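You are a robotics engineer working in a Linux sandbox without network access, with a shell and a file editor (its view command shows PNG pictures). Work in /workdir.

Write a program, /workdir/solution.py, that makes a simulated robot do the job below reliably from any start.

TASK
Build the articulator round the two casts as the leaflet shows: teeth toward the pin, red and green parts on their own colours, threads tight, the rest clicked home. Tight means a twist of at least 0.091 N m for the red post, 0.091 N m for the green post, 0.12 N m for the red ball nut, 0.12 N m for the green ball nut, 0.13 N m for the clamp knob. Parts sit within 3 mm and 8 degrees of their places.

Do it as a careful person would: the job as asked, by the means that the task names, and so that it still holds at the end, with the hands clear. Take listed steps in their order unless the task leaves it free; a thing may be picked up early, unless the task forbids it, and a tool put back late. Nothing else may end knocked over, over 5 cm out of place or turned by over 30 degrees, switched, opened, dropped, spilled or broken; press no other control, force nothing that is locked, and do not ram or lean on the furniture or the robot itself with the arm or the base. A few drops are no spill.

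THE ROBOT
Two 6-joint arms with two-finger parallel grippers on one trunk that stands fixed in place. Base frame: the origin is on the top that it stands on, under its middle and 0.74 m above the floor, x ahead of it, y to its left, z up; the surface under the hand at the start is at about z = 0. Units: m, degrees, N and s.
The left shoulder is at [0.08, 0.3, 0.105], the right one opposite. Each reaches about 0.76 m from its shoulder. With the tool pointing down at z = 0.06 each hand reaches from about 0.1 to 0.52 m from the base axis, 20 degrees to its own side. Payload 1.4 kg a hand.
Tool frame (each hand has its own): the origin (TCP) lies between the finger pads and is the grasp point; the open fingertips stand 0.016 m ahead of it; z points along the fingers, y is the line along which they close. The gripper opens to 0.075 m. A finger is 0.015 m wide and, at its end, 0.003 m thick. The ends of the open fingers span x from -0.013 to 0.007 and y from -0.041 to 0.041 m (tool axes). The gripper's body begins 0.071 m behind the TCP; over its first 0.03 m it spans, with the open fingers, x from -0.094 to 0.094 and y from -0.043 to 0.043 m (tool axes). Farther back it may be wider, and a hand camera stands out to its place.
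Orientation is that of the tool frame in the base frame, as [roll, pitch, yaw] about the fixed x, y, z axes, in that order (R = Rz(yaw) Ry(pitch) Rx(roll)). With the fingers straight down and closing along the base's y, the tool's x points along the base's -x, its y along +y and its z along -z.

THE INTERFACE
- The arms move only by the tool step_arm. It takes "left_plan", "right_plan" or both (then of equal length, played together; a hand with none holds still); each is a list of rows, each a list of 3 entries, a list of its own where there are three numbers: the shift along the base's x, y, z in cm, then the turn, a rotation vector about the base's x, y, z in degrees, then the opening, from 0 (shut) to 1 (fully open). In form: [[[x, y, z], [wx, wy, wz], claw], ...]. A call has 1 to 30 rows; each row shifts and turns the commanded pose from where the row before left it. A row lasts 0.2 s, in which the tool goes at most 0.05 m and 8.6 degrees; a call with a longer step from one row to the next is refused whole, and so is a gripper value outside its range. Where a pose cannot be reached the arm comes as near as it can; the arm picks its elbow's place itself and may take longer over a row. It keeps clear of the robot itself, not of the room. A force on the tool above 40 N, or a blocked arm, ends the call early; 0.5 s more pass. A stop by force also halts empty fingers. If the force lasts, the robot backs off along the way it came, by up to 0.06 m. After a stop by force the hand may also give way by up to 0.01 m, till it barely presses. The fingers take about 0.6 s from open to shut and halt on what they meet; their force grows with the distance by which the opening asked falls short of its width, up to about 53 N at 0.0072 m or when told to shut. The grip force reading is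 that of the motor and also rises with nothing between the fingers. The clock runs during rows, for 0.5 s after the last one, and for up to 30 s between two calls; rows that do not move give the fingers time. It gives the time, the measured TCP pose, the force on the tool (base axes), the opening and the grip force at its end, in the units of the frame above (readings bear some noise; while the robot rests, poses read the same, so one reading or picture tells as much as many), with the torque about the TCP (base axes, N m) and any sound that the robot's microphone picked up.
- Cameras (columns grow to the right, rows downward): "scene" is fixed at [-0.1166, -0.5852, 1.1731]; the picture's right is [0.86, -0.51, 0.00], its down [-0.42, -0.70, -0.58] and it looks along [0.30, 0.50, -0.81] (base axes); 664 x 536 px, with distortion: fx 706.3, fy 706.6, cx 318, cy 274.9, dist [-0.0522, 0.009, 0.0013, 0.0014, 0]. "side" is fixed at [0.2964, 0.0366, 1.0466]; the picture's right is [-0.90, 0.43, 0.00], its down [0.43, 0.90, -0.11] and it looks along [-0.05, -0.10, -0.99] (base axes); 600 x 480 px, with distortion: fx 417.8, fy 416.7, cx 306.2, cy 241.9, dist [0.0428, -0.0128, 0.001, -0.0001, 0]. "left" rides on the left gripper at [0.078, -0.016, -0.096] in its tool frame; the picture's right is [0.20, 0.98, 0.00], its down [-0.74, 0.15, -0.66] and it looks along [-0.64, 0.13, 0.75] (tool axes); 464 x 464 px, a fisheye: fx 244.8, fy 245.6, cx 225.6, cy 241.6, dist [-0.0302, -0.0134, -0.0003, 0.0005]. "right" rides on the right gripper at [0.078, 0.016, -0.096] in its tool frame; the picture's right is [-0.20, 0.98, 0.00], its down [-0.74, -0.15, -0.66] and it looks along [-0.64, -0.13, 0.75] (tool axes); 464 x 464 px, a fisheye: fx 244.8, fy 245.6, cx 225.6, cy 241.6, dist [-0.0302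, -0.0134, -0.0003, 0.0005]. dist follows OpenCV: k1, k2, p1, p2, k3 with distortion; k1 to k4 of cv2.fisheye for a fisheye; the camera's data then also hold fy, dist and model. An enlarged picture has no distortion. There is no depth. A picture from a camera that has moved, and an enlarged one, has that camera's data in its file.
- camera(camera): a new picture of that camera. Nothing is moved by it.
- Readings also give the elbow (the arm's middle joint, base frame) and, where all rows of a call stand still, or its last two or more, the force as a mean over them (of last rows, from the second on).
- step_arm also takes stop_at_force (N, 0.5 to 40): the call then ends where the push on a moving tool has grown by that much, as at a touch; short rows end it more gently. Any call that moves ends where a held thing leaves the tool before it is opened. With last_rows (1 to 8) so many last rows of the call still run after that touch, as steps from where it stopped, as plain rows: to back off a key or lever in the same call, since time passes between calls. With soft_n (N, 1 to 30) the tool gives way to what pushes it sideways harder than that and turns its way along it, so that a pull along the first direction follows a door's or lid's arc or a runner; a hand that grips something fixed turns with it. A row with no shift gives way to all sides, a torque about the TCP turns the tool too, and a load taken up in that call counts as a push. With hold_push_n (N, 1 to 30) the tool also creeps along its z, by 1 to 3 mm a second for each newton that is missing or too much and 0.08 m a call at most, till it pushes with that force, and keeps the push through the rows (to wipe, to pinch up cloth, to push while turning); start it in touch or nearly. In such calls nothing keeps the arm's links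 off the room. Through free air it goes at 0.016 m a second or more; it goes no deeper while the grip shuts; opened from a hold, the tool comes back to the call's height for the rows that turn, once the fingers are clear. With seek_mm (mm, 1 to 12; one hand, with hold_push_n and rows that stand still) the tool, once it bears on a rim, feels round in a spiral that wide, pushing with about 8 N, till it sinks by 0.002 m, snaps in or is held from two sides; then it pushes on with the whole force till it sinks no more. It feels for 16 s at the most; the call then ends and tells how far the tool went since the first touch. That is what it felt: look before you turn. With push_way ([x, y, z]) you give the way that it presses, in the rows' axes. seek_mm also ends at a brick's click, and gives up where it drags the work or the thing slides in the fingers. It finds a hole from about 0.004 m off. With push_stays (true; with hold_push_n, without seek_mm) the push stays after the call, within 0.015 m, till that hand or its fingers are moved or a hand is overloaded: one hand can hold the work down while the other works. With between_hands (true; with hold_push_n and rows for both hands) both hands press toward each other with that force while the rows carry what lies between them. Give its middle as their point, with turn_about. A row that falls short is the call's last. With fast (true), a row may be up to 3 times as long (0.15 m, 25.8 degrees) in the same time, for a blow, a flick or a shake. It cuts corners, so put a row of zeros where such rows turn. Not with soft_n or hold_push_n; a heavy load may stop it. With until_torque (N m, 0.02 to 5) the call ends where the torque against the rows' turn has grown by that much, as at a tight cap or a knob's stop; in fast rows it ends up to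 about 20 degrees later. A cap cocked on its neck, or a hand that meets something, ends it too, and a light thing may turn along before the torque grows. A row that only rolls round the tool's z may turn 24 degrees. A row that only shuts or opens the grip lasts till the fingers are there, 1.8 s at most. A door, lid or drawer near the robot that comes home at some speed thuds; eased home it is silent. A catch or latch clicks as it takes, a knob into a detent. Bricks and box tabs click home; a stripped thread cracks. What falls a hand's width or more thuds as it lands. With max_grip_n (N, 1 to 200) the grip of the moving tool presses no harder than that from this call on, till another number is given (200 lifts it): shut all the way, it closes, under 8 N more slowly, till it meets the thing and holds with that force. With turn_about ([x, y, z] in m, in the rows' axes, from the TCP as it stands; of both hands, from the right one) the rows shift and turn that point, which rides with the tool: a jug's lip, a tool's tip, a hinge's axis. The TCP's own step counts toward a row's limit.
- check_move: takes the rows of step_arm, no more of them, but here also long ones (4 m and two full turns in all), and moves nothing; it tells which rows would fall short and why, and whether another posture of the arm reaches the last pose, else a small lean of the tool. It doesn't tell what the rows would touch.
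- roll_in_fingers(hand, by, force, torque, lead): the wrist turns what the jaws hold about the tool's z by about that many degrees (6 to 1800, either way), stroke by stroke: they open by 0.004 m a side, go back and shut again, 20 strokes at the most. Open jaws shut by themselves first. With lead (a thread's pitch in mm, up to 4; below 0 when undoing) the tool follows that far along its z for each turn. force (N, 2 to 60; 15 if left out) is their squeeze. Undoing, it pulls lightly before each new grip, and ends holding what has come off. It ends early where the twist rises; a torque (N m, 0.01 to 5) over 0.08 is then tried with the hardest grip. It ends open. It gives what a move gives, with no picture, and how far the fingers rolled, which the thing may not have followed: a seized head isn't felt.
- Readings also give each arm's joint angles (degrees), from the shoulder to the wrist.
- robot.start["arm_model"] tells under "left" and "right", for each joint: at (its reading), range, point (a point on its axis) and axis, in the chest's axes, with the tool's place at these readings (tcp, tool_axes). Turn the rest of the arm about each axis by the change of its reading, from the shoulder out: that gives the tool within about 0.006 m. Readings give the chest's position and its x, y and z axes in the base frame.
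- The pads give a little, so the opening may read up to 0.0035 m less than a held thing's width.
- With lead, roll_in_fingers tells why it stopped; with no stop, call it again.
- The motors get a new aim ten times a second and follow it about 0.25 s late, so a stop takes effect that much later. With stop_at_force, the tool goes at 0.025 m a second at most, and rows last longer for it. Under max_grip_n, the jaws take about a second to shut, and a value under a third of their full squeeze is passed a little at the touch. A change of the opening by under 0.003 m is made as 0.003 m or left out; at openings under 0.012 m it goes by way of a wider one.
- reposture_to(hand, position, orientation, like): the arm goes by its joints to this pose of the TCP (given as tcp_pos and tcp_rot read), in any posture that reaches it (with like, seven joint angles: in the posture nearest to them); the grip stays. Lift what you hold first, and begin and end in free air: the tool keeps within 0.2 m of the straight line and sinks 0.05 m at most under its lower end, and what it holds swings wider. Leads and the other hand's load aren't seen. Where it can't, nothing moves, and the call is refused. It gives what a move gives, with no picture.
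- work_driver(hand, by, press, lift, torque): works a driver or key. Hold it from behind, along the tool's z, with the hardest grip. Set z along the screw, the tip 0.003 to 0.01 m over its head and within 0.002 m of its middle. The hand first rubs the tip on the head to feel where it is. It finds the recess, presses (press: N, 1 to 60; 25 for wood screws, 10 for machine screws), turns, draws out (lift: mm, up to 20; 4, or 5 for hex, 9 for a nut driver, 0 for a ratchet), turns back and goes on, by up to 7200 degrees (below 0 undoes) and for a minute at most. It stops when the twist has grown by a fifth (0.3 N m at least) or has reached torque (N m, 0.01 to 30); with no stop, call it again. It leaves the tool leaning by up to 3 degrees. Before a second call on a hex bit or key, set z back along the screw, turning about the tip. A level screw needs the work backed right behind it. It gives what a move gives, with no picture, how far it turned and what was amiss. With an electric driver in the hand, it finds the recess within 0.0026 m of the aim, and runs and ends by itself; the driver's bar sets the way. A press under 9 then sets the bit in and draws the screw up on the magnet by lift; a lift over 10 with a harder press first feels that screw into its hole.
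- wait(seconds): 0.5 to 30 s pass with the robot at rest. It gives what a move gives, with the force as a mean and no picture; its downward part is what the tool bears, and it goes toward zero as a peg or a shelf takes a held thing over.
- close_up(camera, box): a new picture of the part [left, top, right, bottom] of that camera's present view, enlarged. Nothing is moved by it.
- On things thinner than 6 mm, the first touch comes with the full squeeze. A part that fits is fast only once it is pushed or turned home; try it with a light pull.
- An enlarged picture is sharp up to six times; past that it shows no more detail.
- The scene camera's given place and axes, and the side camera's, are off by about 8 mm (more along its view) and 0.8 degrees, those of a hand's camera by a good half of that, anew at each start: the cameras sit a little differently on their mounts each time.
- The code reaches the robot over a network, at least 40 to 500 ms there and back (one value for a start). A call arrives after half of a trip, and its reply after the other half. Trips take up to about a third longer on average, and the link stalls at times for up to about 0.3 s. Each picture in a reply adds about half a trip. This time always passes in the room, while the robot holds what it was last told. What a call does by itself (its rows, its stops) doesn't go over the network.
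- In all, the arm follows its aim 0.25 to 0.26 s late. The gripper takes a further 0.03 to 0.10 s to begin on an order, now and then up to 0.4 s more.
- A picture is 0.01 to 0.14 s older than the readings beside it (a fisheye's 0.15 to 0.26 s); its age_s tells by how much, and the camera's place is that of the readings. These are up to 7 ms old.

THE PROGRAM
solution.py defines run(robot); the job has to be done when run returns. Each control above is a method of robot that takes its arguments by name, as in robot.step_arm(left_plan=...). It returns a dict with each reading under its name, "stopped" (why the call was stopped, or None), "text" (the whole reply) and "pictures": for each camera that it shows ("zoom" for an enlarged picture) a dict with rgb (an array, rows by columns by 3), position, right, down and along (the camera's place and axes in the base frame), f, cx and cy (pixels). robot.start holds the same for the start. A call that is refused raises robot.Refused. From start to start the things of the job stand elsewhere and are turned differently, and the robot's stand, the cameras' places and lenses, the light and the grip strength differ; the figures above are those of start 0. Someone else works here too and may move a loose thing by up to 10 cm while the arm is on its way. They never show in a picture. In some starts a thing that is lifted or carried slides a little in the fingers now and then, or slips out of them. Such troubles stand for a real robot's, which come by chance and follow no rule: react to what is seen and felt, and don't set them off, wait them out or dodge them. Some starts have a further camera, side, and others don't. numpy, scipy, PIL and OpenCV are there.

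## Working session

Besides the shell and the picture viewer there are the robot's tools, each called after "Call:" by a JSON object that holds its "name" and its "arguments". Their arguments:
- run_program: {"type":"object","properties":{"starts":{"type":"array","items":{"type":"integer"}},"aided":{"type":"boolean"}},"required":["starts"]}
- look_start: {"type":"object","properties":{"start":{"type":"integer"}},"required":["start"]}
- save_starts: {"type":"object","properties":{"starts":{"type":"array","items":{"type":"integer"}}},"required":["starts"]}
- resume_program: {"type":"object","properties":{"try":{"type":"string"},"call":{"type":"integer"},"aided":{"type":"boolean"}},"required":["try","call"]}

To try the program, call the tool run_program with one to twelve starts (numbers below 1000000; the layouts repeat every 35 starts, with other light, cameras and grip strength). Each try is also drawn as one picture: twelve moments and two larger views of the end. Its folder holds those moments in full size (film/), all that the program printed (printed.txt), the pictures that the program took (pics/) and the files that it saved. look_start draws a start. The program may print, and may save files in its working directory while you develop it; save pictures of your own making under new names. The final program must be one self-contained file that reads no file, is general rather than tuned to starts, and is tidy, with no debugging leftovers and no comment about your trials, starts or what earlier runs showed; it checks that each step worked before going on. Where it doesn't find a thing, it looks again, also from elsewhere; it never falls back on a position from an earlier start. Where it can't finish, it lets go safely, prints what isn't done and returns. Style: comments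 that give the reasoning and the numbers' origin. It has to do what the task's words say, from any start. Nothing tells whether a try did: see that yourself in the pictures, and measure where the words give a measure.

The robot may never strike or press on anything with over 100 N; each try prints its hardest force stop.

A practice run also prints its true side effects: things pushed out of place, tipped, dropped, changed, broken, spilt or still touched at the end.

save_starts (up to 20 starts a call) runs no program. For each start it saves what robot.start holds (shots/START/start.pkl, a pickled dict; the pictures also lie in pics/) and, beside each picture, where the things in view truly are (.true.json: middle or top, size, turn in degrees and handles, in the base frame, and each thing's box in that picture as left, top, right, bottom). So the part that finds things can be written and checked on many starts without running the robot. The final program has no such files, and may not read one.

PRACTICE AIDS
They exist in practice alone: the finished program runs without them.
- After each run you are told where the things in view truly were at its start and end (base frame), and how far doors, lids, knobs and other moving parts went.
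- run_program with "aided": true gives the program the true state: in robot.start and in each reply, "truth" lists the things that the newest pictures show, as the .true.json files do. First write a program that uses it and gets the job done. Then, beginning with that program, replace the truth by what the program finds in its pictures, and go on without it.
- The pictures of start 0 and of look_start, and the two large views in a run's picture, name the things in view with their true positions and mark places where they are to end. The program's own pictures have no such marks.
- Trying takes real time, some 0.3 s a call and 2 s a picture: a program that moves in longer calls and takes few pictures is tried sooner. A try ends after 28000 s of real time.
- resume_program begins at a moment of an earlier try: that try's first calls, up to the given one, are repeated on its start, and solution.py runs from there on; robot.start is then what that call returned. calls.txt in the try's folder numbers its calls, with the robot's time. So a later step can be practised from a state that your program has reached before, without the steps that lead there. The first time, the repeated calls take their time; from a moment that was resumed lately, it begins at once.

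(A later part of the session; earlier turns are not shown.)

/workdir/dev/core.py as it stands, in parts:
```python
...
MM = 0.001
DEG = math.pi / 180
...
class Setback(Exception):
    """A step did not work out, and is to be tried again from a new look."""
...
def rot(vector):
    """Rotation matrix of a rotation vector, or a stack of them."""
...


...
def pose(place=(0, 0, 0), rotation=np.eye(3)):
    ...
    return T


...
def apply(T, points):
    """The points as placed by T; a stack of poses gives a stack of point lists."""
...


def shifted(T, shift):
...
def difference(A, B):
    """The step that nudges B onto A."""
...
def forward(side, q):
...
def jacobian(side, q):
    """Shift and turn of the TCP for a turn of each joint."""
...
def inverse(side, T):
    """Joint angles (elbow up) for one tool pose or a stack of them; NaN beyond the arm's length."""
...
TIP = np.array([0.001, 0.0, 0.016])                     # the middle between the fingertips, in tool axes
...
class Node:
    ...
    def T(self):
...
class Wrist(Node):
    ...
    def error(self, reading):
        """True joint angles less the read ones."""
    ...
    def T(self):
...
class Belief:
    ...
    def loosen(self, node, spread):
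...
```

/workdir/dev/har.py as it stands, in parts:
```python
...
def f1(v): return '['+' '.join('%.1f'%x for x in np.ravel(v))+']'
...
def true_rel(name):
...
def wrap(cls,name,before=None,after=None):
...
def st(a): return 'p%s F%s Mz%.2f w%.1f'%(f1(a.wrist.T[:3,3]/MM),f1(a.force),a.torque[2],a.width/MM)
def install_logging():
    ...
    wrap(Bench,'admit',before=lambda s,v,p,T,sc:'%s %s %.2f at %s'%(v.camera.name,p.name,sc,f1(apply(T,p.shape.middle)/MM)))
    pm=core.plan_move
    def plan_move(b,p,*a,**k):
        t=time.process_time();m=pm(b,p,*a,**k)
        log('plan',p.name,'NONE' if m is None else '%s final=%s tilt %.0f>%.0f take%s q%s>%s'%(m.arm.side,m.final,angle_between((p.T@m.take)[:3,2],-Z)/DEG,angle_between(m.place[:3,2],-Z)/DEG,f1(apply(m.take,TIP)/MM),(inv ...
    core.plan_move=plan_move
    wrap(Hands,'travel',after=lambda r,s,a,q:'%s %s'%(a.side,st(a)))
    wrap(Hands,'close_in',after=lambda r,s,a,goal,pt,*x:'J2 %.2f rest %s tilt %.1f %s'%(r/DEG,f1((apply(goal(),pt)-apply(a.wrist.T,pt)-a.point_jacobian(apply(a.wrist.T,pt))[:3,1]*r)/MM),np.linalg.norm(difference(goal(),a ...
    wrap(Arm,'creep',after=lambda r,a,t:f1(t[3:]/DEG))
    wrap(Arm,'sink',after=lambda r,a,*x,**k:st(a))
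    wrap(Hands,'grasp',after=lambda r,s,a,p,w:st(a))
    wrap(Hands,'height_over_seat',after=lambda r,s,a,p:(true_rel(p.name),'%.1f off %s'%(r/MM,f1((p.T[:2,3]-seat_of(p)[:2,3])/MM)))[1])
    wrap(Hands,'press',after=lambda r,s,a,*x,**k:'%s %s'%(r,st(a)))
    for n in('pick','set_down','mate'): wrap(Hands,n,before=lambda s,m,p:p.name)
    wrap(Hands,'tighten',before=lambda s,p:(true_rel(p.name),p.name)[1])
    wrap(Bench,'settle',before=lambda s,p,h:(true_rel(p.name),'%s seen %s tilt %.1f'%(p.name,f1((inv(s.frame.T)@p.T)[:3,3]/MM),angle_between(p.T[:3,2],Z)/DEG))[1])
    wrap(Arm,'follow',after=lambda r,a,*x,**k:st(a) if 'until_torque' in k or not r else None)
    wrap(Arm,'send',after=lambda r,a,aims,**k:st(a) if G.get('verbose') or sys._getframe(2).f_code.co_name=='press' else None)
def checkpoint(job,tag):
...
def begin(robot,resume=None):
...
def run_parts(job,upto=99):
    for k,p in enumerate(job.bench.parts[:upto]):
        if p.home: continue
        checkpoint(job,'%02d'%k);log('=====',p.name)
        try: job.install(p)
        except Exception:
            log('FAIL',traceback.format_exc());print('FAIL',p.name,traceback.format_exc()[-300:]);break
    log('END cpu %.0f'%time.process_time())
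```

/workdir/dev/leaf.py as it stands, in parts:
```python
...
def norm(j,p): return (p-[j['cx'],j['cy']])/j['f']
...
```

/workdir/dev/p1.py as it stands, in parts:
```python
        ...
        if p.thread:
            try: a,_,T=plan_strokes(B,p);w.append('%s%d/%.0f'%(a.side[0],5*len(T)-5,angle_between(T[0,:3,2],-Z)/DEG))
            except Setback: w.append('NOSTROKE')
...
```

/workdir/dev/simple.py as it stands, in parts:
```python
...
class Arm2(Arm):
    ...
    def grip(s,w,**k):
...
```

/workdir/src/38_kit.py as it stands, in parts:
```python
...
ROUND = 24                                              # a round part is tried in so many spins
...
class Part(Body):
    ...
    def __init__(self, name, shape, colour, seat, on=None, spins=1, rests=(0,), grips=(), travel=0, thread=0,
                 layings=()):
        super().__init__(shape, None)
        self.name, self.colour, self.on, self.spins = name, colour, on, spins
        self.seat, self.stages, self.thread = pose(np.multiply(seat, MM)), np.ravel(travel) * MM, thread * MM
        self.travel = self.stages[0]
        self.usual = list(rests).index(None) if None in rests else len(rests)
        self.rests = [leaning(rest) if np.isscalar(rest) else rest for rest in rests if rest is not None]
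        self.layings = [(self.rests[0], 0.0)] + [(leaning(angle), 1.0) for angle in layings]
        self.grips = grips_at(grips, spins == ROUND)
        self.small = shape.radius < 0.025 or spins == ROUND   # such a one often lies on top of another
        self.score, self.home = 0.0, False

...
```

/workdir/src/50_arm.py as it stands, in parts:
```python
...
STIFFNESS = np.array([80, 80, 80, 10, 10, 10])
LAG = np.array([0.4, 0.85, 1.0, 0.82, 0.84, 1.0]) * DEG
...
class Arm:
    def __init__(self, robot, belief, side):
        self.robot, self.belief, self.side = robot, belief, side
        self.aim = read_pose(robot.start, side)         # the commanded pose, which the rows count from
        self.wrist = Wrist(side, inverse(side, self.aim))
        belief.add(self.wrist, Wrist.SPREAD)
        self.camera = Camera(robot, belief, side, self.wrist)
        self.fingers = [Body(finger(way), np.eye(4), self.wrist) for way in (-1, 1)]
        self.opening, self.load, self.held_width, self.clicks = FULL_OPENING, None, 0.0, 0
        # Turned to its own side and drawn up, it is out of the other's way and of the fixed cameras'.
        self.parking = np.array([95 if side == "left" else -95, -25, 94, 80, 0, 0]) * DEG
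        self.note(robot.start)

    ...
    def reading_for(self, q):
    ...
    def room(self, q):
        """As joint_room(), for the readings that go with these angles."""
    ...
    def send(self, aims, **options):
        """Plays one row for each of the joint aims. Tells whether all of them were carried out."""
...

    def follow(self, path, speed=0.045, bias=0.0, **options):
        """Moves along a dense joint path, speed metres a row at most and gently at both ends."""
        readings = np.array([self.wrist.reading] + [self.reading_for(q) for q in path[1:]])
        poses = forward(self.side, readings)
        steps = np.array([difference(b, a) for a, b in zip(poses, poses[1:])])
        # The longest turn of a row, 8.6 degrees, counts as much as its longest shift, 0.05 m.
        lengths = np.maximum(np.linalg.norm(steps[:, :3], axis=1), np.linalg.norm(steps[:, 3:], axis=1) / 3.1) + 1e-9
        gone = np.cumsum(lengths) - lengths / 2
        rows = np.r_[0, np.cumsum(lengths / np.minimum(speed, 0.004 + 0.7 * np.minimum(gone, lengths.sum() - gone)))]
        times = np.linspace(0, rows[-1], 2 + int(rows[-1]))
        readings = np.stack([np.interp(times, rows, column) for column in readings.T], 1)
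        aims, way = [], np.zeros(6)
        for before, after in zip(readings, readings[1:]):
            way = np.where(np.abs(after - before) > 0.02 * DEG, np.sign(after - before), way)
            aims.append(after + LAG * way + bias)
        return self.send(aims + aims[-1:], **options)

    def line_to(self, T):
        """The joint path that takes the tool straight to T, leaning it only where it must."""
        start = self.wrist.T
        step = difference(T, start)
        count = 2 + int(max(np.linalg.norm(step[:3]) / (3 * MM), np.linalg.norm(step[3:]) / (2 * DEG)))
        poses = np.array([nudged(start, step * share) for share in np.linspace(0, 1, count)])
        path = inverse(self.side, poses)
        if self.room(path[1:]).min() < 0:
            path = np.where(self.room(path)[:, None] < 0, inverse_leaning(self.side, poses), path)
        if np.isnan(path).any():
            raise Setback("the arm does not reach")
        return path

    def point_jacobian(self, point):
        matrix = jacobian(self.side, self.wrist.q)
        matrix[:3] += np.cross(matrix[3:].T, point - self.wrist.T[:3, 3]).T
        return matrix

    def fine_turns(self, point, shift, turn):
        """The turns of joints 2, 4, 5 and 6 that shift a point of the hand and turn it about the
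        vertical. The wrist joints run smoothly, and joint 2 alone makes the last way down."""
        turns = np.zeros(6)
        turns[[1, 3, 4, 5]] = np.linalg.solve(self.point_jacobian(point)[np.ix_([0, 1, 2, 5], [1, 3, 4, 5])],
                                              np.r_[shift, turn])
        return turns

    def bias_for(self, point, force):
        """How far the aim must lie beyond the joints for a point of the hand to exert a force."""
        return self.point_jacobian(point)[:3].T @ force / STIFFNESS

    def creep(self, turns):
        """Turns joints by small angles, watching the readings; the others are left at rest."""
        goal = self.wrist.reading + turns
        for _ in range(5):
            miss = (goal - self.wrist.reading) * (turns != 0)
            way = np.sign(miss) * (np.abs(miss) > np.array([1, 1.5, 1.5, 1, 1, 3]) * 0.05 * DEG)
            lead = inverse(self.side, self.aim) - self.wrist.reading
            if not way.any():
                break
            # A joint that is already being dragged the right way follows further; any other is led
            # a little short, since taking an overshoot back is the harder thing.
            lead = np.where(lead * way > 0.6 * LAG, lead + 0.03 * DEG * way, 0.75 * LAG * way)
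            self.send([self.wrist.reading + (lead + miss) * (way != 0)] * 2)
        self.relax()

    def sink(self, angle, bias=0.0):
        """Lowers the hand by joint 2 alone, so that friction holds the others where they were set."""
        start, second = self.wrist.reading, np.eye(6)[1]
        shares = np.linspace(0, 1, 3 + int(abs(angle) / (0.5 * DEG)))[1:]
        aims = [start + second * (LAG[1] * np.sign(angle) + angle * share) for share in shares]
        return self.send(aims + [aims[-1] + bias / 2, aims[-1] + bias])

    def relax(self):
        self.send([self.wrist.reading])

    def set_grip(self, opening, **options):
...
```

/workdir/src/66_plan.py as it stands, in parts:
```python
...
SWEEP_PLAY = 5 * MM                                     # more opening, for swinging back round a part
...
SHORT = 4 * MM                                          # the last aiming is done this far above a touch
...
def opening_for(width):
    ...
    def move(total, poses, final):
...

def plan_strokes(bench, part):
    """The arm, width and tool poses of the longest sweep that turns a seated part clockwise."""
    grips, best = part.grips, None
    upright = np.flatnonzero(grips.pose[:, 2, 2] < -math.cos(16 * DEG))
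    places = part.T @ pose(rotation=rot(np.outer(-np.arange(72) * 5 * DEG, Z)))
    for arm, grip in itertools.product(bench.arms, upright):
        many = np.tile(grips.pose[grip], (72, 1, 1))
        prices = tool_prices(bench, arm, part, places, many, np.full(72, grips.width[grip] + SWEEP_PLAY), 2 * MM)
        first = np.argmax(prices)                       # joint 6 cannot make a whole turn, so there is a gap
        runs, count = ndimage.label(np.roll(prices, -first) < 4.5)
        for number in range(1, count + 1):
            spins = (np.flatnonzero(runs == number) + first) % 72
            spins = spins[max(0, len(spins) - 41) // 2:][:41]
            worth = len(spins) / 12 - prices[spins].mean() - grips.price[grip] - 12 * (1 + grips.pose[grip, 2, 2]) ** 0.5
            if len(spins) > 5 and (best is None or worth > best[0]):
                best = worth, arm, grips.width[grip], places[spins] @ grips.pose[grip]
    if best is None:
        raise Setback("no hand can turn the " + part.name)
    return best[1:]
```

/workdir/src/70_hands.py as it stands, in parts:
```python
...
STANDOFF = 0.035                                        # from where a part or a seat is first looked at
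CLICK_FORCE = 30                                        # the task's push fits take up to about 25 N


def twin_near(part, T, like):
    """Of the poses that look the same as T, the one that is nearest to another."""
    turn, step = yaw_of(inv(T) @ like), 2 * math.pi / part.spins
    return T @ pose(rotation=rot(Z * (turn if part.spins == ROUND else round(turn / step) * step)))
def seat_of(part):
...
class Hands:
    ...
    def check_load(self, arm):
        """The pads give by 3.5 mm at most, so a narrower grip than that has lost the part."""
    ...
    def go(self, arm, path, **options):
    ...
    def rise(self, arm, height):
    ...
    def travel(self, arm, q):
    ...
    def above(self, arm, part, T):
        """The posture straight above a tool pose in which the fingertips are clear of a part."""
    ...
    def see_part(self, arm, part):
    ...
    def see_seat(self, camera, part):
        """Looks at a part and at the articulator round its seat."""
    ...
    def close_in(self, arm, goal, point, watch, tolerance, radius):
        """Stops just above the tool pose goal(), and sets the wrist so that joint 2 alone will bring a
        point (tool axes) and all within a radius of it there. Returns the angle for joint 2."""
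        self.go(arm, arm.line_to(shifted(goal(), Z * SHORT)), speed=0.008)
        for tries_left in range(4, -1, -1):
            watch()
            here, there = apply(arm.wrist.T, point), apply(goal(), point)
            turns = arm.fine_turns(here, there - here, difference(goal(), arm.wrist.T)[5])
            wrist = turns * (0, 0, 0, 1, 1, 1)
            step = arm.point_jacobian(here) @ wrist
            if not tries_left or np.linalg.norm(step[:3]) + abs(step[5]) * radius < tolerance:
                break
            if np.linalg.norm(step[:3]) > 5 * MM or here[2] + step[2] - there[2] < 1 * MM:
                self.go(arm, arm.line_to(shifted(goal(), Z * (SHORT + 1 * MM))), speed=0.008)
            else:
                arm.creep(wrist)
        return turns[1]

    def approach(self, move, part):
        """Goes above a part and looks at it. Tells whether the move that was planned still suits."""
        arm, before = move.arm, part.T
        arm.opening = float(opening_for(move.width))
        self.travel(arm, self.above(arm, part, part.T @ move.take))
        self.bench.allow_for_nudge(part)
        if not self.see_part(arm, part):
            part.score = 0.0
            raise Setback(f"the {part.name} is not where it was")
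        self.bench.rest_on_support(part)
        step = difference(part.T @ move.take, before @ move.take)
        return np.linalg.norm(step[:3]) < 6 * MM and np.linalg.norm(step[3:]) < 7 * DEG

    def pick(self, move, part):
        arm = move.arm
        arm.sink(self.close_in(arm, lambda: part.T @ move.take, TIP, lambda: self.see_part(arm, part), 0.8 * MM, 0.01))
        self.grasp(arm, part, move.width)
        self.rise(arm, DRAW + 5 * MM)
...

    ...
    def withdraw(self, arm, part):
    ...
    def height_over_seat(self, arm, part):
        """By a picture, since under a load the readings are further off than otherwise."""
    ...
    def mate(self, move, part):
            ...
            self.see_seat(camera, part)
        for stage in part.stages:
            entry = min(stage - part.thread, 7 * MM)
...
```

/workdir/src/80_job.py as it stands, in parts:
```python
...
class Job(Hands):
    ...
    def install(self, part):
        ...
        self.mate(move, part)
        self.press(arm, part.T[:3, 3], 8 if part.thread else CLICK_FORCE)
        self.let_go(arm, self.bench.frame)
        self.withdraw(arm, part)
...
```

```bash
cd /workdir && python3 - <<'E'
s=open('src/50_arm.py').read()
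a=s.index('    def follow(');b=s.index('    def line_to')
s=s[:a]+'''    def lead(self):
        return inverse(self.side, self.aim) - self.wrist.reading

    def lag(self, way):
        """How far the aim must be ahead for the joints to slide in the ways given by signs."""
        return way * np.where(way > 0, self.lags[1], self.lags[0])

    def follow(self, path, speed=0.045, push=None, **options):
        """Moves along a dense joint path, speed metres a row at most and gently at both ends. With push,
        a point and a force, the hand is in touch with something."""
        readings = np.array([self.wrist.reading] + [self.reading_for(q) for q in path[1:]])
        poses = forward(self.side, readings)
        steps = np.array([difference(b, a) for a, b in zip(poses, poses[1:])])
        # The longest turn of a row, 8.6 degrees, counts as much as its longest shift, 0.05 m.
        lengths = np.maximum(np.linalg.norm(steps[:, :3], axis=1), np.linalg.norm(steps[:, 3:], axis=1) / 3.1) + 1e-9
        gone = np.cumsum(lengths) - lengths / 2
        rows = np.r_[0, np.cumsum(lengths / np.minimum(speed, 0.004 + 0.7 * np.minimum(gone, lengths.sum() - gone)))]
        times = np.linspace(0, rows[-1], 2 + int(rows[-1]))
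        readings = np.stack([np.interp(times, rows, column) for column in readings.T], 1)
        aims, way, run = [], np.zeros(6), np.zeros(6)
        for before, after in zip(readings, readings[1:]):
            way = np.where(np.abs(after - before) > 0.02 * DEG, np.sign(after - before), way)
            run = np.maximum(run * way, 0) * way + after - before
            aims.append(after + self.lag(way) + (self.bias_for(*push, after + self.wrist.error(after)) if push else 0))
        done = self.send(aims + aims[-1:], **options)
        if done and not push:                           # friction differs with the start, the posture and the load
            short = np.clip((readings[-1] - self.wrist.reading) * way, -LAG, LAG) * (np.abs(run) > 0.3 * DEG)
            self.lags = np.clip(self.lags + 0.5 * short * np.array([way < 0, way > 0]), 0.2 * LAG, 2.5 * LAG)
        return done

'''+s[b:]
a=s.index('    def point_jacobian(');b=s.index('    def fine_turns')
s=s[:a]+'''    def point_jacobian(self, point, q=None):
        q = self.wrist.q if q is None else q
        matrix = jacobian(self.side, q)
        matrix[:3] += np.cross(matrix[3:].T, point - forward(self.side, q)[:3, 3]).T
        return matrix

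'''+s[b:]
s=s.replace('''    def bias_for(self, point, force):''','''    def bias_for(self, point, force, q=None):''').replace("self.point_jacobian(point)[:3].T @ force","self.point_jacobian(point, q)[:3].T @ force")
a=s.index('    def creep(');b=s.index('    def relax')
s=s[:a]+'''    def creep(self, turns):
        """Turns joints by small angles, watching the readings; the others are left at rest."""
        goal = self.wrist.reading + turns
        for _ in range(5):
            miss = (goal - self.wrist.reading) * (turns != 0)
            way = np.sign(miss) * (np.abs(miss) > np.array([1, 2, 2, 1, 1, 3]) * 0.05 * DEG)
            if not way.any():
                break
            # A joint that is already being dragged the right way follows further; any other is led
            # a little short, since taking an overshoot back is the harder thing.
            lead = np.where(self.lead() * way > 0.6 * np.abs(self.lag(way)), self.lead() + 0.03 * DEG * way, 0.8 * self.lag(way))
            self.send([self.wrist.reading + (lead + miss) * (way != 0)] * 2)
        self.relax()

    def sink(self, angle, bias=0.0):
        """Lowers the hand by joint 2 alone, so that friction holds the others where they were set."""
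        start, second = self.wrist.reading, np.eye(6)[1]
        shares = np.linspace(0, 1, 3 + int(abs(angle) / (0.5 * DEG)))[1:]
        aims = [start + self.lag(second * np.sign(angle)) + second * angle * share for share in shares]
        return self.send(aims + [aims[-1] + bias / 2, aims[-1] + bias])

'''+s[b:]
s=s.replace("        # Turned to its own side","        self.lags = np.array([LAG, LAG])                # for joints that turn backward and forward\n        # Turned to its own side")
open('src/50_arm.py','w').write(s)

s=open('src/70_hands.py').read()
a=s.index("            if np.linalg.norm(step[:3]) > 5 * MM or here");b=s.index("    def approach")
s=s[:a]+'''            if np.linalg.norm(step[:3]) > 6 * MM:
                self.go(arm, arm.line_to(shifted(goal(), Z * SHORT)), speed=0.008)
            else:
                if here[2] + min(step[2], 0) - there[2] < 1.5 * MM:
                    wrist[1] = turns[1] + SHORT / arm.point_jacobian(here)[2, 1]
                arm.creep(wrist)
        return turns[1]

'''+s[b:]
s=s.replace('''        arm.sink(self.close_in(arm, lambda: part.T @ move.take, TIP, lambda: self.see_part(arm, part), 0.8 * MM, 0.01))
''','''        angle = self.close_in(arm, lambda: part.T @ move.take, TIP, lambda: self.see_part(arm, part), 0.8 * MM, 0.01)
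        arm.creep(angle * np.eye(6)[1])
''')
a=s.index("        for stage in part.stages:")
s=s[:a]+'''        clicks = arm.clicks
        for stage in part.stages:
            for miss in ((0, 0), (0, 0), (1.3, 0), (-1.3, 0), (0, 1.3), (0, -1.3)):
                offset = np.r_[miss, 0] * MM
                angle = self.close_in(arm, lambda: shifted(goal(stage), offset), part.value[:3, 3], watch, 0.4 * MM,
                                      0.0 if part.spins == ROUND else 0.7 * part.shape.radius)
                foot = part.T[:3, 3]
                arm.sink(angle - min(stage - part.thread, 7 * MM) / arm.point_jacobian(foot)[2, 1], arm.bias_for(foot, -3 * Z))
                self.check_load(arm)
                height = self.height_over_seat(arm, part)
                if stage < 8 * MM and not part.thread:  # too shallow to judge by a picture
                    if arm.clicks > clicks or self.press(arm, part.T[:3, 3], CLICK_FORCE):
                        return
                elif height < stage - 2.5 * MM:
                    break
                self.rise(arm, 0.01)
            else:
                raise Setback(f"the {part.name} does not go on")
        if part.stages[-1] - part.thread > 10 * MM:
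            self.go(arm, arm.line_to(goal(part.thread)), speed=0.004, push=(part.T[:3, 3], -2 * Z))
        if arm.clicks == clicks:
            self.press(arm, part.T[:3, 3], 6 if part.thread else CLICK_FORCE)

    def press(self, arm, point, most):
        """Pushes straight down at a point of the hand, harder and harder till it clicks, and eases off
        again. Tells whether it clicked."""
        clicks, start = arm.clicks, arm.wrist.reading
        for force in np.arange(6, most + 1, 6):
            start = start + (arm.wrist.reading - start) * (0, 1, 0, 0, 0, 0)
            aim = start + arm.lag(np.eye(6)[1]) + arm.bias_for(point, -force * Z)
            if not arm.send([(aim + inverse(arm.side, arm.aim)) / 2, aim, aim]) or arm.clicks > clicks:
                break
        self.ease_off(arm)
        return arm.clicks > clicks

    @staticmethod
    def ease_off(arm):
        arm.send([arm.wrist.reading + arm.lead() * share for share in (0.7, 0.4, 0.1, -0.1)])
        arm.relax()

    def stroke(self, arm, part, width, angle, squeeze, push=0.0):
        """Turns a part clockwise with one grip. Returns the twist that joint 6 ends up giving it."""
        opening, axis = arm.opening, seat_of(part)[:3, 3]
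        arm.set_grip(0, max_grip_n=squeeze)
        if abs(arm.width - width) > 4 * MM:
            arm.set_grip(opening)
            raise Setback(f"the fingers have missed the {part.name}")
        start, turns = arm.wrist.T, np.linspace(0, angle, 3 + int(angle / (5 * DEG)))
        tools = pose(axis - np.outer(turns / (2 * math.pi), Z * PITCH), rot(np.outer(-turns, Z))) @ shifted(start, -axis)
        path = inverse(arm.side, tools)
        count = max(2, np.cumprod(arm.room(path) > -1 * DEG).sum())
        arm.follow(path[:count], speed=0.012 if push else 0.045, push=(axis, -push * Z))
        twist = STIFFNESS[5] * (arm.lead()[5] - arm.lags[1, 5])
        if arm.width > width / 2:
            part.turned += turns[count - 1] + difference(tools[count - 1], arm.wrist.T)[5]
        if push:
            self.ease_off(arm)
        arm.relax()
        arm.set_grip(opening)
        return twist

    def tighten(self, part):
        """Screws a part down in strokes. A light grip runs it nearly home. A hard one finishes it, with
        a push that keeps the frame from turning along, and another without the push proves it tight."""
        frame, whole = self.bench.frame, part.thread / PITCH * 2 * math.pi
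        arm, width, tools = plan_strokes(self.bench, part, seat_of(part))
        sweep, hard = shifted(tools, -seat_of(part)[:3, 3]), FINAL_TWIST / (PAD_FRICTION * width)

        def tool(number=0):
            return shifted(sweep[number], seat_of(part)[:3, 3])

        def watch():
            self.belief.loosen(part, [0, 0, 0.5 * MM, 0, 0, 0])
            self.belief.loosen(frame, [1 * MM, 1 * MM, 0, 0, 0, 1.5 * DEG])
            self.see_seat(arm.camera, part)

        def swing_back():
            back = inverse(arm.side, shifted(tool(slice(None, None, -1)), Z * MM))
            back = back[np.abs(back[:-1, 5] - arm.wrist.q[5]).argmin():]
            self.go(arm, back, speed=0.12, fast=True)
            watch()
            here, there = apply(arm.wrist.T, TIP), apply(tool(), TIP)
            if np.linalg.norm(there - here) > 1.5 * MM:
                arm.creep(arm.fine_turns(here, there - here, 0) * (0, 1, 0, 1, 1, 0))
        arm.opening = float(opening_for(width + SWEEP_PLAY))
        self.travel(arm, self.above(arm, part, tool()))
        watch()
        arm.creep(self.close_in(arm, tool, TIP, watch, 1 * MM, 0.0) * np.eye(6)[1])
        while part.turned < 2.2 * whole:
            rest = whole - 20 * DEG - part.turned
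            if rest > 8 * DEG:
                self.stroke(arm, part, width, min(rest, (len(sweep) - 1) * 5 * DEG), RUNNING_GRIP)
            else:
                self.stroke(arm, part, width, 40 * DEG, hard, push=12)
                swing_back()
                before = frame.T
                twist = self.stroke(arm, part, width, 12 * DEG, hard)
                self.belief.loosen(frame, [3 * MM, 3 * MM, 0, 0, 0, 3 * DEG])
                watch()
                if twist > PROOF_TWIST or difference(before, frame.T)[5] > 3 * DEG:
                    self.withdraw(arm, part)
                    return arm
            swing_back()
        raise Setback(f"the {part.name} does not come tight")
'''
s=s.replace('''CLICK_FORCE = 30                                        # the task's push fits take up to about 25 N
''','''CLICK_FORCE = 30                                        # the task's push fits take up to about 25 N
PITCH = 1 * MM                                          # each thread takes four turns for its 4 mm
PAD_FRICTION = 0.46                                     # from the torque at which a gripped post slips
RUNNING_GRIP = 14                                       # N: twice what turns a free thread without slip
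FINAL_TWIST, PROOF_TWIST = 0.4, 0.2                     # N m: the task asks for 0.091 to 0.13
''')
open('src/70_hands.py','w').write(s)

s=open('src/66_plan.py').read()
s=s.replace("def plan_strokes(bench, part):","def plan_strokes(bench, part, seat):").replace("    places = part.T @ pose(rotation=rot(np.outer(-np.arange(72)","    places = seat @ pose(rotation=rot(np.outer(-np.arange(72)")
open('src/66_plan.py','w').write(s)
s=open('src/38_kit.py').read()
s=s.replace("self.score, self.home = 0.0, False","self.score, self.home, self.turned = 0.0, False, 0.0")
open('src/38_kit.py','w').write(s)
s=open('src/80_job.py').read()
s=s.replace("        self.press(arm, part.T[:3, 3], 8 if part.thread else CLICK_FORCE)\n","")
open('src/80_job.py','w').write(s)
s=open('dev/har.py').read()
s=s.replace("    wrap(Arm,'follow',after=lambda r,a,*x,**k:st(a) if 'until_torque' in k or not r else None)\n","    wrap(Arm,'follow',after=lambda r,a,*x,**k:st(a) if not r else None)\n    wrap(Hands,'stroke',after=lambda r,s,a,p,w,an,sq,push=0:(sq>15 and true_rel(p.name),'%.0f deg %.0f N twist %.2f total %.0f lags%s'%(an/DEG,sq,r,p.turned/DEG,f1(a.lags/DEG)))[1])\n")
s=s.replace("wrap(Arm,'creep',after=lambda r,a,t:f1(t[3:]/DEG))","wrap(Arm,'creep',after=lambda r,a,t:f1(t/DEG))")
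open('dev/har.py','w').write(s)
s=open('dev/p1.py').read()
s=s.replace("plan_strokes(B,p)","plan_strokes(B,p,seat_of(p))")
open('dev/p1.py','w').write(s)
E
python3 dev/build.py
cat > solution.py <<'E'
import sys; sys.path.insert(0,'/workdir/dev')
from har import *
def run(robot):
    run_parts(begin(robot))
E
sed -i "s/print('FAIL',p.name,traceback.format_exc()\[-300:\])/print('FAIL',p.name,traceback.format_exc().strip().split('\\\\n')[-1])/" dev/har.py; grep -n "FAIL" dev/har.py
```

```text
117:            log('FAIL',traceback.format_exc());print('FAIL',p.name,traceback.format_exc().strip().split('\n')[-1]);break
```

Call:
{"name": "run_program", "arguments": {"starts": [20,0,13], "aided": true}}

```text
start 20: the program ran to its end; ended at 983 s after 834 calls; force stops 0; side effects: ar ball red is still touched; picture: runs/022_start20/film.png
truly, at the start (base frame, m): lower articulator frame middle [0.218, -0.023, 0.014], turned -98.0 degrees; black mounting plate middle [0.148, 0.153, 0.007], turned 148.0 degrees; yellow lower cast middle [-0.014, 0.152, 0.017], turned -15.0 degrees; blue upper cast middle [0.24, -0.185, 0.021], turned 109.0 degrees; orange mounting plate middle [0.054, -0.137, 0.015], turned 156.0 degrees; cross bar middle [0.405, -0.06, 0.004], turned -12.0 degrees; upper articulator frame middle [0.337, 0.158, 0.01], turned -6.0 degrees; guide pin middle [0.364, -0.304, 0.061], turned -90.0 degrees; pin table middle [0.393, -0.031, 0.005], turned -119.0 degrees; red post middle [0.364, -0.136, 0.05], turned -90.0 degrees; green post middle [0.364, -0.178, 0.05], turned -90.0 degrees; red ball nut middle [0.459, -0.264, 0.009], turned 139.0 degrees; green ball nut middle [0.436, -0.171, 0.009], turned -177.0 degrees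; clamp knob middle [0.151, -0.251, 0.007], turned 129.0 degrees; joint cap middle [0.238, -0.259, 0.006], turned 161.0 degrees; joint cap middle [0.406, -0.101, 0.006], turned 59.0 degrees
truly, at the end (base frame, m): lower articulator frame middle [0.22, -0.016, 0.014], turned -103.0 degrees; black mounting plate middle [0.148, 0.153, 0.007], turned 148.0 degrees; yellow lower cast middle [-0.014, 0.152, 0.017], turned -15.0 degrees; blue upper cast middle [0.24, -0.185, 0.021], turned 109.0 degrees; orange mounting plate middle [0.054, -0.137, 0.015], turned 156.0 degrees; cross bar middle [0.279, -0.03, 0.082], turned 77.0 degrees; upper articulator frame middle [0.337, 0.158, 0.01], turned -6.0 degrees; guide pin middle [0.364, -0.304, 0.061], turned -90.0 degrees; pin table middle [0.393, -0.031, 0.005], turned -119.0 degrees; red post middle [0.291, 0.019, 0.056], turned -71.0 degrees; green post middle [0.268, -0.078, 0.056], turned 39.0 degrees; red ball nut middle [0.294, 0.013, 0.114], turned 102.0 degrees; green ball nut middle [0.436, -0.171, 0.009], turned -177.0 degrees; clamp knob middle [0.151, -0.251, 0.007], turned 129.0 degrees; joint cap middle [0.238, -0.259, 0.006], turned 161.0 degrees; joint cap middle [0.406, -0.101, 0.006], turned 59.0 degrees
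FAIL red ball nut core.Setback: the red ball nut does not go on

start 0: the program ran to its end; ended at 988 s after 689 calls; force stops 0; side effects: none; picture: runs/022_start0/film.png
truly, at the start (base frame, m): lower articulator frame middle [0.3, 0.13, 0.014], turned -90.0 degrees; black mounting plate middle [0.155, 0.236, 0.007], turned 43.0 degrees; yellow lower cast middle [0.26, 0.365, 0.017], turned 82.0 degrees; blue upper cast middle [0.12, -0.125, 0.021], turned -12.0 degrees; orange mounting plate middle [0.259, -0.059, 0.015], turned 162.0 degrees; cross bar middle [0.45, 0.133, 0.004], turned -153.0 degrees; upper articulator frame middle [0.392, 0.321, 0.01], turned -89.0 degrees; guide pin middle [0.387, -0.166, 0.061], turned -88.0 degrees; pin table middle [0.461, 0.216, 0.005], turned 112.0 degrees; red post middle [0.381, 0.002, 0.05], turned -88.0 degrees; green post middle [0.382, -0.04, 0.05], turned -88.0 degrees; red ball nut middle [0.416, 0.155, 0.009], turned -72.0 degrees; green ball nut middle [0.452, -0.232, 0.009], turned -77.0 degrees; clamp knob middle [0.266, 0.02, 0.007], turned 85.0 degrees; joint cap middle [0.311, -0.153, 0.011], turned -154.0 degrees; joint cap middle [0.155, 0.01, 0.006], turned 154.0 degrees
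truly, at the end (base frame, m): lower articulator frame middle [0.309, 0.143, 0.014], turned -102.0 degrees; black mounting plate middle [0.155, 0.236, 0.007], turned 43.0 degrees; yellow lower cast middle [0.26, 0.365, 0.017], turned 82.0 degrees; blue upper cast middle [0.12, -0.125, 0.021], turned -12.0 degrees; orange mounting plate middle [0.259, -0.059, 0.015], turned 162.0 degrees; cross bar middle [0.368, 0.13, 0.082], turned 77.0 degrees; upper articulator frame middle [0.392, 0.321, 0.01], turned -89.0 degrees; guide pin middle [0.387, -0.165, 0.061], turned -88.0 degrees; pin table middle [0.461, 0.216, 0.005], turned 112.0 degrees; red post middle [0.379, 0.178, 0.056], turned 61.0 degrees; green post middle [0.358, 0.081, 0.056], turned 140.0 degrees; red ball nut middle [0.413, 0.222, 0.009], turned 148.0 degrees; green ball nut middle [0.452, -0.232, 0.009], turned -77.0 degrees; clamp knob middle [0.266, 0.02, 0.007], turned 85.0 degrees; joint cap middle [0.311, -0.153, 0.011], turned -154.0 degrees; joint cap middle [0.155, 0.01, 0.006], turned 154.0 degrees
FAIL red ball nut core.Setback: the red ball nut is not where it was

start 13: the program ran to its end; ended at 1021 s after 868 calls; force stops 0; side effects: none; picture: runs/022_start13/film.png
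truly, at the start (base frame, m): lower articulator frame middle [0.33, 0.238, 0.014], turned -93.0 degrees; black mounting plate middle [0.09, 0.497, 0.007], turned 142.0 degrees; yellow lower cast middle [0.177, 0.389, 0.017], turned 60.0 degrees; blue upper cast middle [0.183, 0.091, 0.021], turned 101.0 degrees; orange mounting plate middle [0.286, 0.107, 0.015], turned -118.0 degrees; cross bar middle [0.461, 0.271, 0.004], turned -113.0 degrees; upper articulator frame middle [0.391, 0.413, 0.01], turned -89.0 degrees; guide pin middle [0.414, -0.054, 0.061], turned -90.0 degrees; pin table middle [0.161, -0.021, 0.005], turned 69.0 degrees; red post middle [0.414, 0.114, 0.05], turned -90.0 degrees; green post middle [0.414, 0.072, 0.05], turned -90.0 degrees; red ball nut middle [0.202, 0.194, 0.009], turned 178.0 degrees; green ball nut middle [0.495, 0.214, 0.009], turned 149.0 degrees; clamp knob middle [0.449, 0.293, 0.01], turned 115.0 degrees; joint cap middle [0.474, 0.019, 0.006], turned -101.0 degrees; joint cap middle [0.297, 0.036, 0.006], turned -24.0 degrees
truly, at the end (base frame, m): lower articulator frame middle [0.329, 0.241, 0.014], turned -92.0 degrees; black mounting plate middle [0.09, 0.497, 0.007], turned 142.0 degrees; yellow lower cast middle [0.177, 0.389, 0.017], turned 60.0 degrees; blue upper cast middle [0.183, 0.091, 0.021], turned 101.0 degrees; orange mounting plate middle [0.286, 0.107, 0.015], turned -118.0 degrees; cross bar middle [0.39, 0.238, 0.082], turned 88.0 degrees; upper articulator frame middle [0.391, 0.413, 0.01], turned -89.0 degrees; guide pin middle [0.414, -0.055, 0.061], turned -91.0 degrees; pin table middle [0.161, -0.021, 0.005], turned 69.0 degrees; red post middle [0.392, 0.289, 0.056], turned -58.0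 degrees; green post middle [0.388, 0.189, 0.056], turned -69.0 degrees; red ball nut middle [0.392, 0.289, 0.104], turned 94.0 degrees; green ball nut middle [0.495, 0.214, 0.009], turned 149.0 degrees; clamp knob middle [0.426, 0.304, 0.007], turned -166.0 degrees; joint cap middle [0.474, 0.019, 0.006], turned -101.0 degrees; joint cap middle [0.297, 0.036, 0.006], turned -24.0 degrees
FAIL red ball nut core.Setback: the arm was stopped
```

```bash
cd /workdir; cat > dev/lg.sh <<'E'
#!/bin/bash
# lg.sh RUN FROM TO [all]: the log between two times, without the plain lines
awk -v a=$2 -v b=$3 '$1+0>=a && $1+0<=b' /workdir/runs/$1/log.txt | if [ -z "$4" ]; then grep -v "see#.*[0-9] $\|creep\|CHECKP"; else cat; fi | sed 's/  */ /g' | cut -c1-${W:-170}
E
chmod +x dev/lg.sh; dev/lg.sh 022_start20 176 420 | head -50; grep -n "=====" runs/022_start*/log.txt
```

```text
 187.4 SURVEY off [-5.7 -1.6 0.6] rack 0.70; lower frame 0.61; upper frame 0.67; cross bar 0.65; lower cast 0.54; upper cast 0.55; orange plate 0.44; black plate 0.46; gu
 187.4 ===== red post
 187.4 plan red post right final=True tilt 1>1 take[-0.0 0.0 33.0] q[ 36 15 103 62 0 -99]>[ 49 24 90 67 0 104] 1.1s
 198.4 travel = right p[360.0 -139.4 116.5] F[0.8 -1.2 3.8] Mz-0.08 w25.7
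 198.4 plan red post right final=True tilt 1>1 take[-0.0 0.0 33.0] q[ 21 13 105 62 0 101]>[ 49 24 90 67 0 103] 1.2s
 207.9 travel = right p[353.3 -141.1 114.9] F[-1.7 -0.4 2.3] Mz0.08 w25.7
 207.9 pick red post
 216.4 close_in = J2 0.90 rest [0.1 -0.5 -0.1] tilt 0.4 p[354.2 -142.7 62.9] F[-3.0 -1.9 -1.4] Mz0.03 w25.7
 223.2 grasp = p[353.6 -142.9 56.7] F[-2.8 -0.4 -0.1] Mz0.02 w14.5
 225.0 mate red post
 227.6 travel = right p[277.6 16.8 101.4] F[-5.5 -8.0 -4.5] Mz0.06 w14.3
 229.4 see#12 sc lower frame - su0.1 d[-0.1 0.0 0.0] 0.0 REJ
 255.3 close_in = J2 0.52 rest [-0.3 0.2 0.1] tilt 0.4 p[280.3 13.4 75.9] F[-2.2 -1.9 -1.7] Mz0.00 w14.3
 257.6 sink = p[280.4 13.6 66.8] F[-2.7 -3.2 2.8] Mz-0.09 w14.5
 257.6 TRUE red post rel [-51.1 56.5 60.0] yaw 32 tilt 1 z [20.0 99.0] frame [218.0 -23.0] -98.0
 257.6 height_over_seat = 3.5 off [0.3 0.1]
 259.3 send = p[281.0 13.2 65.2] F[-1.3 -2.3 6.7] Mz-0.08 w14.5
 261.5 press = False p[280.9 13.5 66.6] F[-2.7 -1.9 -2.5] Mz-0.05 w14.5
 264.7 TRUE red post rel [-49.9 55.6 60.0] yaw 32 tilt 0 z [20.0 99.0] frame [218.0 -23.0] -98.0
 264.7 settle red post seen [-51.4 55.4 21.7] tilt 0.5
 264.7 TRUE red post rel [-49.9 55.6 60.0] yaw 32 tilt 0 z [20.0 99.0] frame [218.0 -23.0] -98.0
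 264.7 tighten red post
 276.8 travel = left p[278.3 13.5 128.2] F[-4.7 6.0 -3.4] Mz-0.06 w30.8
 285.5 close_in = J2 0.69 rest [0.0 -0.2 0.0] tilt 0.8 p[280.6 14.2 67.7] F[-1.5 1.5 0.0] Mz-0.04 w30.8
 301.5 stroke = 200 deg 14 N twist 0.20 total 199 lags[0.4 0.5 1.4 0.4 0.6 0.6 0.5 1.1 0.6 0.8 0.4 0.7]
 319.7 stroke = 200 deg 14 N twist 0.15 total 398 lags[0.4 0.9 1.4 0.6 0.6 0.7 0.5 1.1 0.7 0.8 0.5 0.7]
 339.6 stroke = 200 deg 14 N twist 0.16 total 597 lags[0.4 1.2 1.4 0.6 0.6 0.7 0.5 1.1 0.8 0.8 0.6 0.7]
 354.1 stroke = 200 deg 14 N twist 0.19 total 796 lags[0.4 1.3 1.4 0.7 0.6 0.7 0.5 1.1 0.8 0.8 0.5 0.7]
 368.7 stroke = 200 deg 14 N twist 0.18 total 995 lags[0.4 1.4 1.4 0.8 0.6 0.9 0.5 1.1 0.8 0.8 0.5 0.7]
 388.8 stroke = 200 deg 14 N twist 0.21 total 1195 lags[0.4 1.4 1.4 0.8 0.6 0.9 0.5 1.1 0.9 0.8 0.5 0.7]
 409.0 stroke = 200 deg 14 N twist 0.18 total 1394 lags[0.4 1.5 1.4 0.9 0.6 0.9 0.5 1.1 1.1 0.8 0.5 0.7]
runs/022_start0/log.txt:27: 191.8 ===== red post
runs/022_start0/log.txt:136: 508.1 ===== green post
runs/022_start0/log.txt:279: 915.2 ===== cross bar
runs/022_start0/log.txt:331: 981.4 ===== red ball nut
runs/022_start13/log.txt:26: 164.7 ===== red post
runs/022_start13/log.txt:144: 458.6 ===== green post
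runs/022_start13/log.txt:270: 764.9 ===== cross bar
runs/022_start13/log.txt:324: 836.2 ===== red ball nut
runs/022_start20/log.txt:29: 187.4 ===== red post
runs/022_start20/log.txt:136: 450.3 ===== green post
runs/022_start20/log.txt:230: 667.1 ===== cross bar
runs/022_start20/log.txt:290: 748.9 ===== red ball nut
```

```bash
cd /workdir && for s in 20 0 13; do echo "-- $s"; grep "stroke =\|TRUE.*frame" runs/022_start$s/log.txt | grep -B1 "deg 5[0-9] N\|total 14" | grep -v "^--" | sed 's/lags.*//; s/  */ /g; s/rel \[[^]]*\]//' | cut -c1-100 | tr '\n' ';' | sed 's/TRUE/\nTRUE/g' | tail -8; echo; grep "stroke =" runs/022_start$s/log.txt | awk '{printf "%s ",$9}'; echo; grep "stroke =" runs/022_start$s/log.txt | tail -1;  done; grep ">>" runs/022_start*/log.txt | cut -c1-260
```

```text
-- 20
 409.0 stroke = 200 deg 14 N twist 0.18 total 1394 ; 424.8 stroke = 26 deg 14 N twist 0.19 total 1419 ; 440.4 
TRUE red post  yaw 33 tilt 0 z [16.0 95.0] frame [218.0 -22.0] -99.0; 440.4 stroke = 40 deg 54 N twist 0.26 total 1458 ; 447.7 
TRUE red post  yaw 33 tilt 0 z [16.0 95.0] frame [221.0 -20.0] -102.0; 447.7 stroke = 12 deg 54 N twist 0.31 total 1468 ; 629.5 stroke = 200 deg 14 N twist 0.00 total 1399 ; 639.5 stroke = 21 deg 14 N twist 0.05 total 1420 ; 657.0 
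TRUE green post  yaw 142 tilt 0 z [16.0 95.0] frame [222.0 -20.0] -101.0; 657.0 stroke = 40 deg 54 N twist 0.35 total 1458 ; 664.4 
TRUE green post  yaw 142 tilt 0 z [16.0 95.0] frame [220.0 -16.0] -104.0; 664.4 stroke = 12 deg 54 N twist 0.23 total 1469 ;
0.20 0.15 0.16 0.19 0.18 0.21 0.18 0.19 0.26 0.31 0.01 0.08 0.08 0.03 0.10 0.04 0.00 0.05 0.35 0.23 
 664.4  stroke = 12 deg 54 N twist 0.23 total 1469 lags[0.6 1.5 0.6 1.2 0.5 1.2 0.4 0.7 1.6 0.4 0.4 0.6]
-- 0
TRUE green post  yaw -118 tilt 0 z [16.0 95.0] frame [302.0 135.0] -95.0; 798.4 stroke = 40 deg 54 N twist 0.24 total 1458 ; 815.3 
TRUE green post  yaw -118 tilt 0 z [16.0 95.0] frame [302.0 135.0] -95.0; 815.3 stroke = 12 deg 54 N twist 0.10 total 1470 ; 830.9 
TRUE green post  yaw -118 tilt 0 z [16.0 95.0] frame [302.0 135.0] -95.0; 830.9 stroke = 40 deg 54 N twist 0.25 total 1509 ; 840.7 
TRUE green post  yaw -118 tilt 0 z [16.0 95.0] frame [302.0 135.0] -95.0; 840.7 stroke = 12 deg 54 N twist 0.17 total 1520 ; 863.2 
TRUE green post  yaw -118 tilt 0 z [16.0 95.0] frame [302.0 135.0] -95.0; 863.2 stroke = 40 deg 54 N twist 0.27 total 1559 ; 873.0 
TRUE green post  yaw -118 tilt 0 z [16.0 95.0] frame [302.0 135.0] -95.0; 873.0 stroke = 12 deg 54 N twist 0.18 total 1570 ; 895.5 
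TRUE green post  yaw -118 tilt 0 z [16.0 95.0] frame [303.0 137.0] -97.0; 895.5 stroke = 40 deg 54 N twist 0.25 total 1609 ; 911.3 
TRUE green post  yaw -118 tilt 0 z [16.0 95.0] frame [309.0 143.0] -102.0; 911.3 stroke = 12 deg 54 N twist 0.24 total 1619 ;
0.11 0.14 0.09 0.10 0.12 0.13 0.10 0.12 0.28 0.38 0.10 0.10 0.05 0.04 0.12 0.11 0.06 0.10 0.24 0.10 0.25 0.17 0.27 0.18 0.25 0.24 
 911.3  stroke = 12 deg 54 N twist 0.24 total 1619 lags[0.3 1.5 1.0 1.1 0.7 1.2 0.5 1.4 1.1 0.2 0.6 0.7]
-- 13
 383.6 stroke = 200 deg 14 N twist -0.01 total 1200 ; 405.9 stroke = 200 deg 14 N twist 0.01 total 1400 ; 422.3 stroke = 20 deg 14 N twist 0.10 total 1419 ; 441.0 
TRUE red post  yaw 35 tilt 0 z [16.0 95.0] frame [330.0 238.0] -94.0; 441.0 stroke = 40 deg 54 N twist 0.38 total 1457 ; 455.6 
TRUE red post  yaw 35 tilt 0 z [16.0 95.0] frame [330.0 238.0] -94.0; 455.6 stroke = 12 deg 54 N twist 0.36 total 1466 ; 711.4 stroke = 200 deg 14 N twist 0.06 total 1399 ; 728.5 stroke = 21 deg 14 N twist 0.07 total 1420 ; 747.3 
TRUE green post  yaw 23 tilt 0 z [16.0 95.0] frame [329.0 237.0] -96.0; 747.3 stroke = 40 deg 54 N twist 0.26 total 1458 ; 761.9 
TRUE green post  yaw 23 tilt 0 z [16.0 95.0] frame [329.0 237.0] -96.0; 761.9 stroke = 12 deg 54 N twist 0.28 total 1469 ;
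-0.05 -0.01 0.01 -0.05 0.02 -0.01 0.01 0.10 0.38 0.36 0.02 0.03 0.06 0.02 0.05 -0.00 0.06 0.07 0.26 0.28 
 761.9  stroke = 12 deg 54 N twist 0.28 total 1469 lags[0.6 1.3 0.6 1.6 0.8 1.2 0.4 0.8 1.6 0.2 0.3 0.9]
runs/022_start13/log.txt:1020.5   >> left hand out of reach, approached as far as the arm can: row 2 (row 2: joint 4 at its end (1 is at the shoulder); short by 0.009 m and 1.0 degrees)
```

```bash
cd /workdir && W=150 dev/lg.sh 022_start20 667 880 | grep -v "send\|sink\|sc lower" | head -48
```

```text
 667.1 TRUE green post rel [50.7 56.1 56.0] yaw 142 tilt 0 z [16.0 95.0] frame [220.0 -16.0] -104.0
 667.1 settle green post seen [50.3 56.3 16.9] tilt 0.5
 667.1 ===== cross bar
 667.1 plan cross bar right final=True tilt 23>22 take[-25.0 0.0 3.9] q[35 29 92 43 17 46]>[ 51 9 101 49 -9 -22] 0.2s
 673.6 travel = right p[416.9 -71.9 55.9] F[-7.4 -4.3 -1.8] Mz0.11 w31.5
 673.6 pick cross bar
 694.0 close_in = J2 1.01 rest [0.2 0.1 0.0] tilt 0.3 p[417.1 -72.5 26.1] F[-4.2 -2.9 -1.6] Mz0.01 w31.5
 698.9 grasp = p[415.4 -73.1 18.6] F[-3.7 -3.0 -0.4] Mz0.00 w18.7
 700.6 mate cross bar
 705.9 travel = right p[277.0 -18.4 135.8] F[0.5 -1.3 2.0] Mz-0.13 w18.7
 733.3 close_in = J2 1.06 rest [-0.2 0.1 0.0] tilt 0.4 p[276.9 -17.0 118.7] F[-0.8 -1.3 -1.8] Mz-0.02 w18.7
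 735.8 TRUE cross bar rel [1.3 56.1 85.0] yaw -180 tilt 3 z [78.0 93.0] frame [220.0 -16.0] -104.0
 735.8 height_over_seat = 4.6 off [-0.5 -0.9]
 746.3 press = False p[275.4 -16.4 96.6] F[-2.9 -3.2 -2.4] Mz0.05 w18.7
 748.9 TRUE cross bar rel [0.3 55.9 82.0] yaw -180 tilt 0 z [78.0 86.0] frame [220.0 -16.0] -104.0
 748.9 settle cross bar seen [0.7 55.7 79.3] tilt 2.0
 748.9 ===== red ball nut
 748.9 plan red ball nut right final=False tilt 0>0 take[0.0 6.7 6.5] q[-1 38 78 64 0 41]>[ 87 31 89 60 0 -48] 1.9s
 756.7 travel = right p[454.1 -276.5 55.5] F[0.1 -0.6 2.5] Mz0.05 w26.8
 756.7 pick red ball nut
 766.5 close_in = J2 0.41 rest [-0.3 -0.5 -0.0] tilt 0.7 p[454.4 -278.1 21.0] F[-4.0 0.4 -1.1] Mz0.04 w26.8
 773.3 grasp = p[453.6 -277.5 17.5] F[-3.0 -0.2 -1.0] Mz0.07 w16.7
 775.1 set_down red ball nut
 783.4 travel = right p[110.9 68.6 53.1] F[0.8 0.5 2.3] Mz-0.07 w16.7
 790.3 plan red ball nut left final=True tilt 21>67 take[-0.1 3.8 4.9] q[-67 24 105 70 8 -21]>[-42 -18 151 -19 23 10] 0.9s
 804.9 travel = left p[118.3 66.9 61.0] F[1.0 0.8 3.4] Mz-0.11 w27.3
 804.9 pick red ball nut
 812.7 close_in = J2 0.96 rest [0.4 -0.1 -0.2] tilt 1.3 p[117.5 65.1 27.6] F[-0.9 1.8 -0.8] Mz-0.08 w27.3
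 819.7 grasp = p[116.7 65.2 23.2] F[-0.9 2.2 -0.5] Mz-0.05 w16.7
 821.5 mate red ball nut
 825.9 travel = left p[279.0 21.0 127.4] F[-2.0 -1.5 4.2] Mz0.13 w16.7
 827.5 see#153 sc red ball nut - su0.0 d[0.0 0.0 0.0] 0.0 REJ
 853.3 close_in = J2 0.82 rest [-0.6 0.2 -0.7] tilt 0.2 p[281.6 21.6 111.6] F[1.1 0.3 -1.7] Mz-0.01 w16.7
 855.5 TRUE red ball nut rel [-47.7 58.3 107.0] yaw -157 tilt 4 z [94.0 120.0] frame [220.0 -16.0] -104.0
 855.5 height_over_seat = 9.2 off [0.8 -0.8]
```

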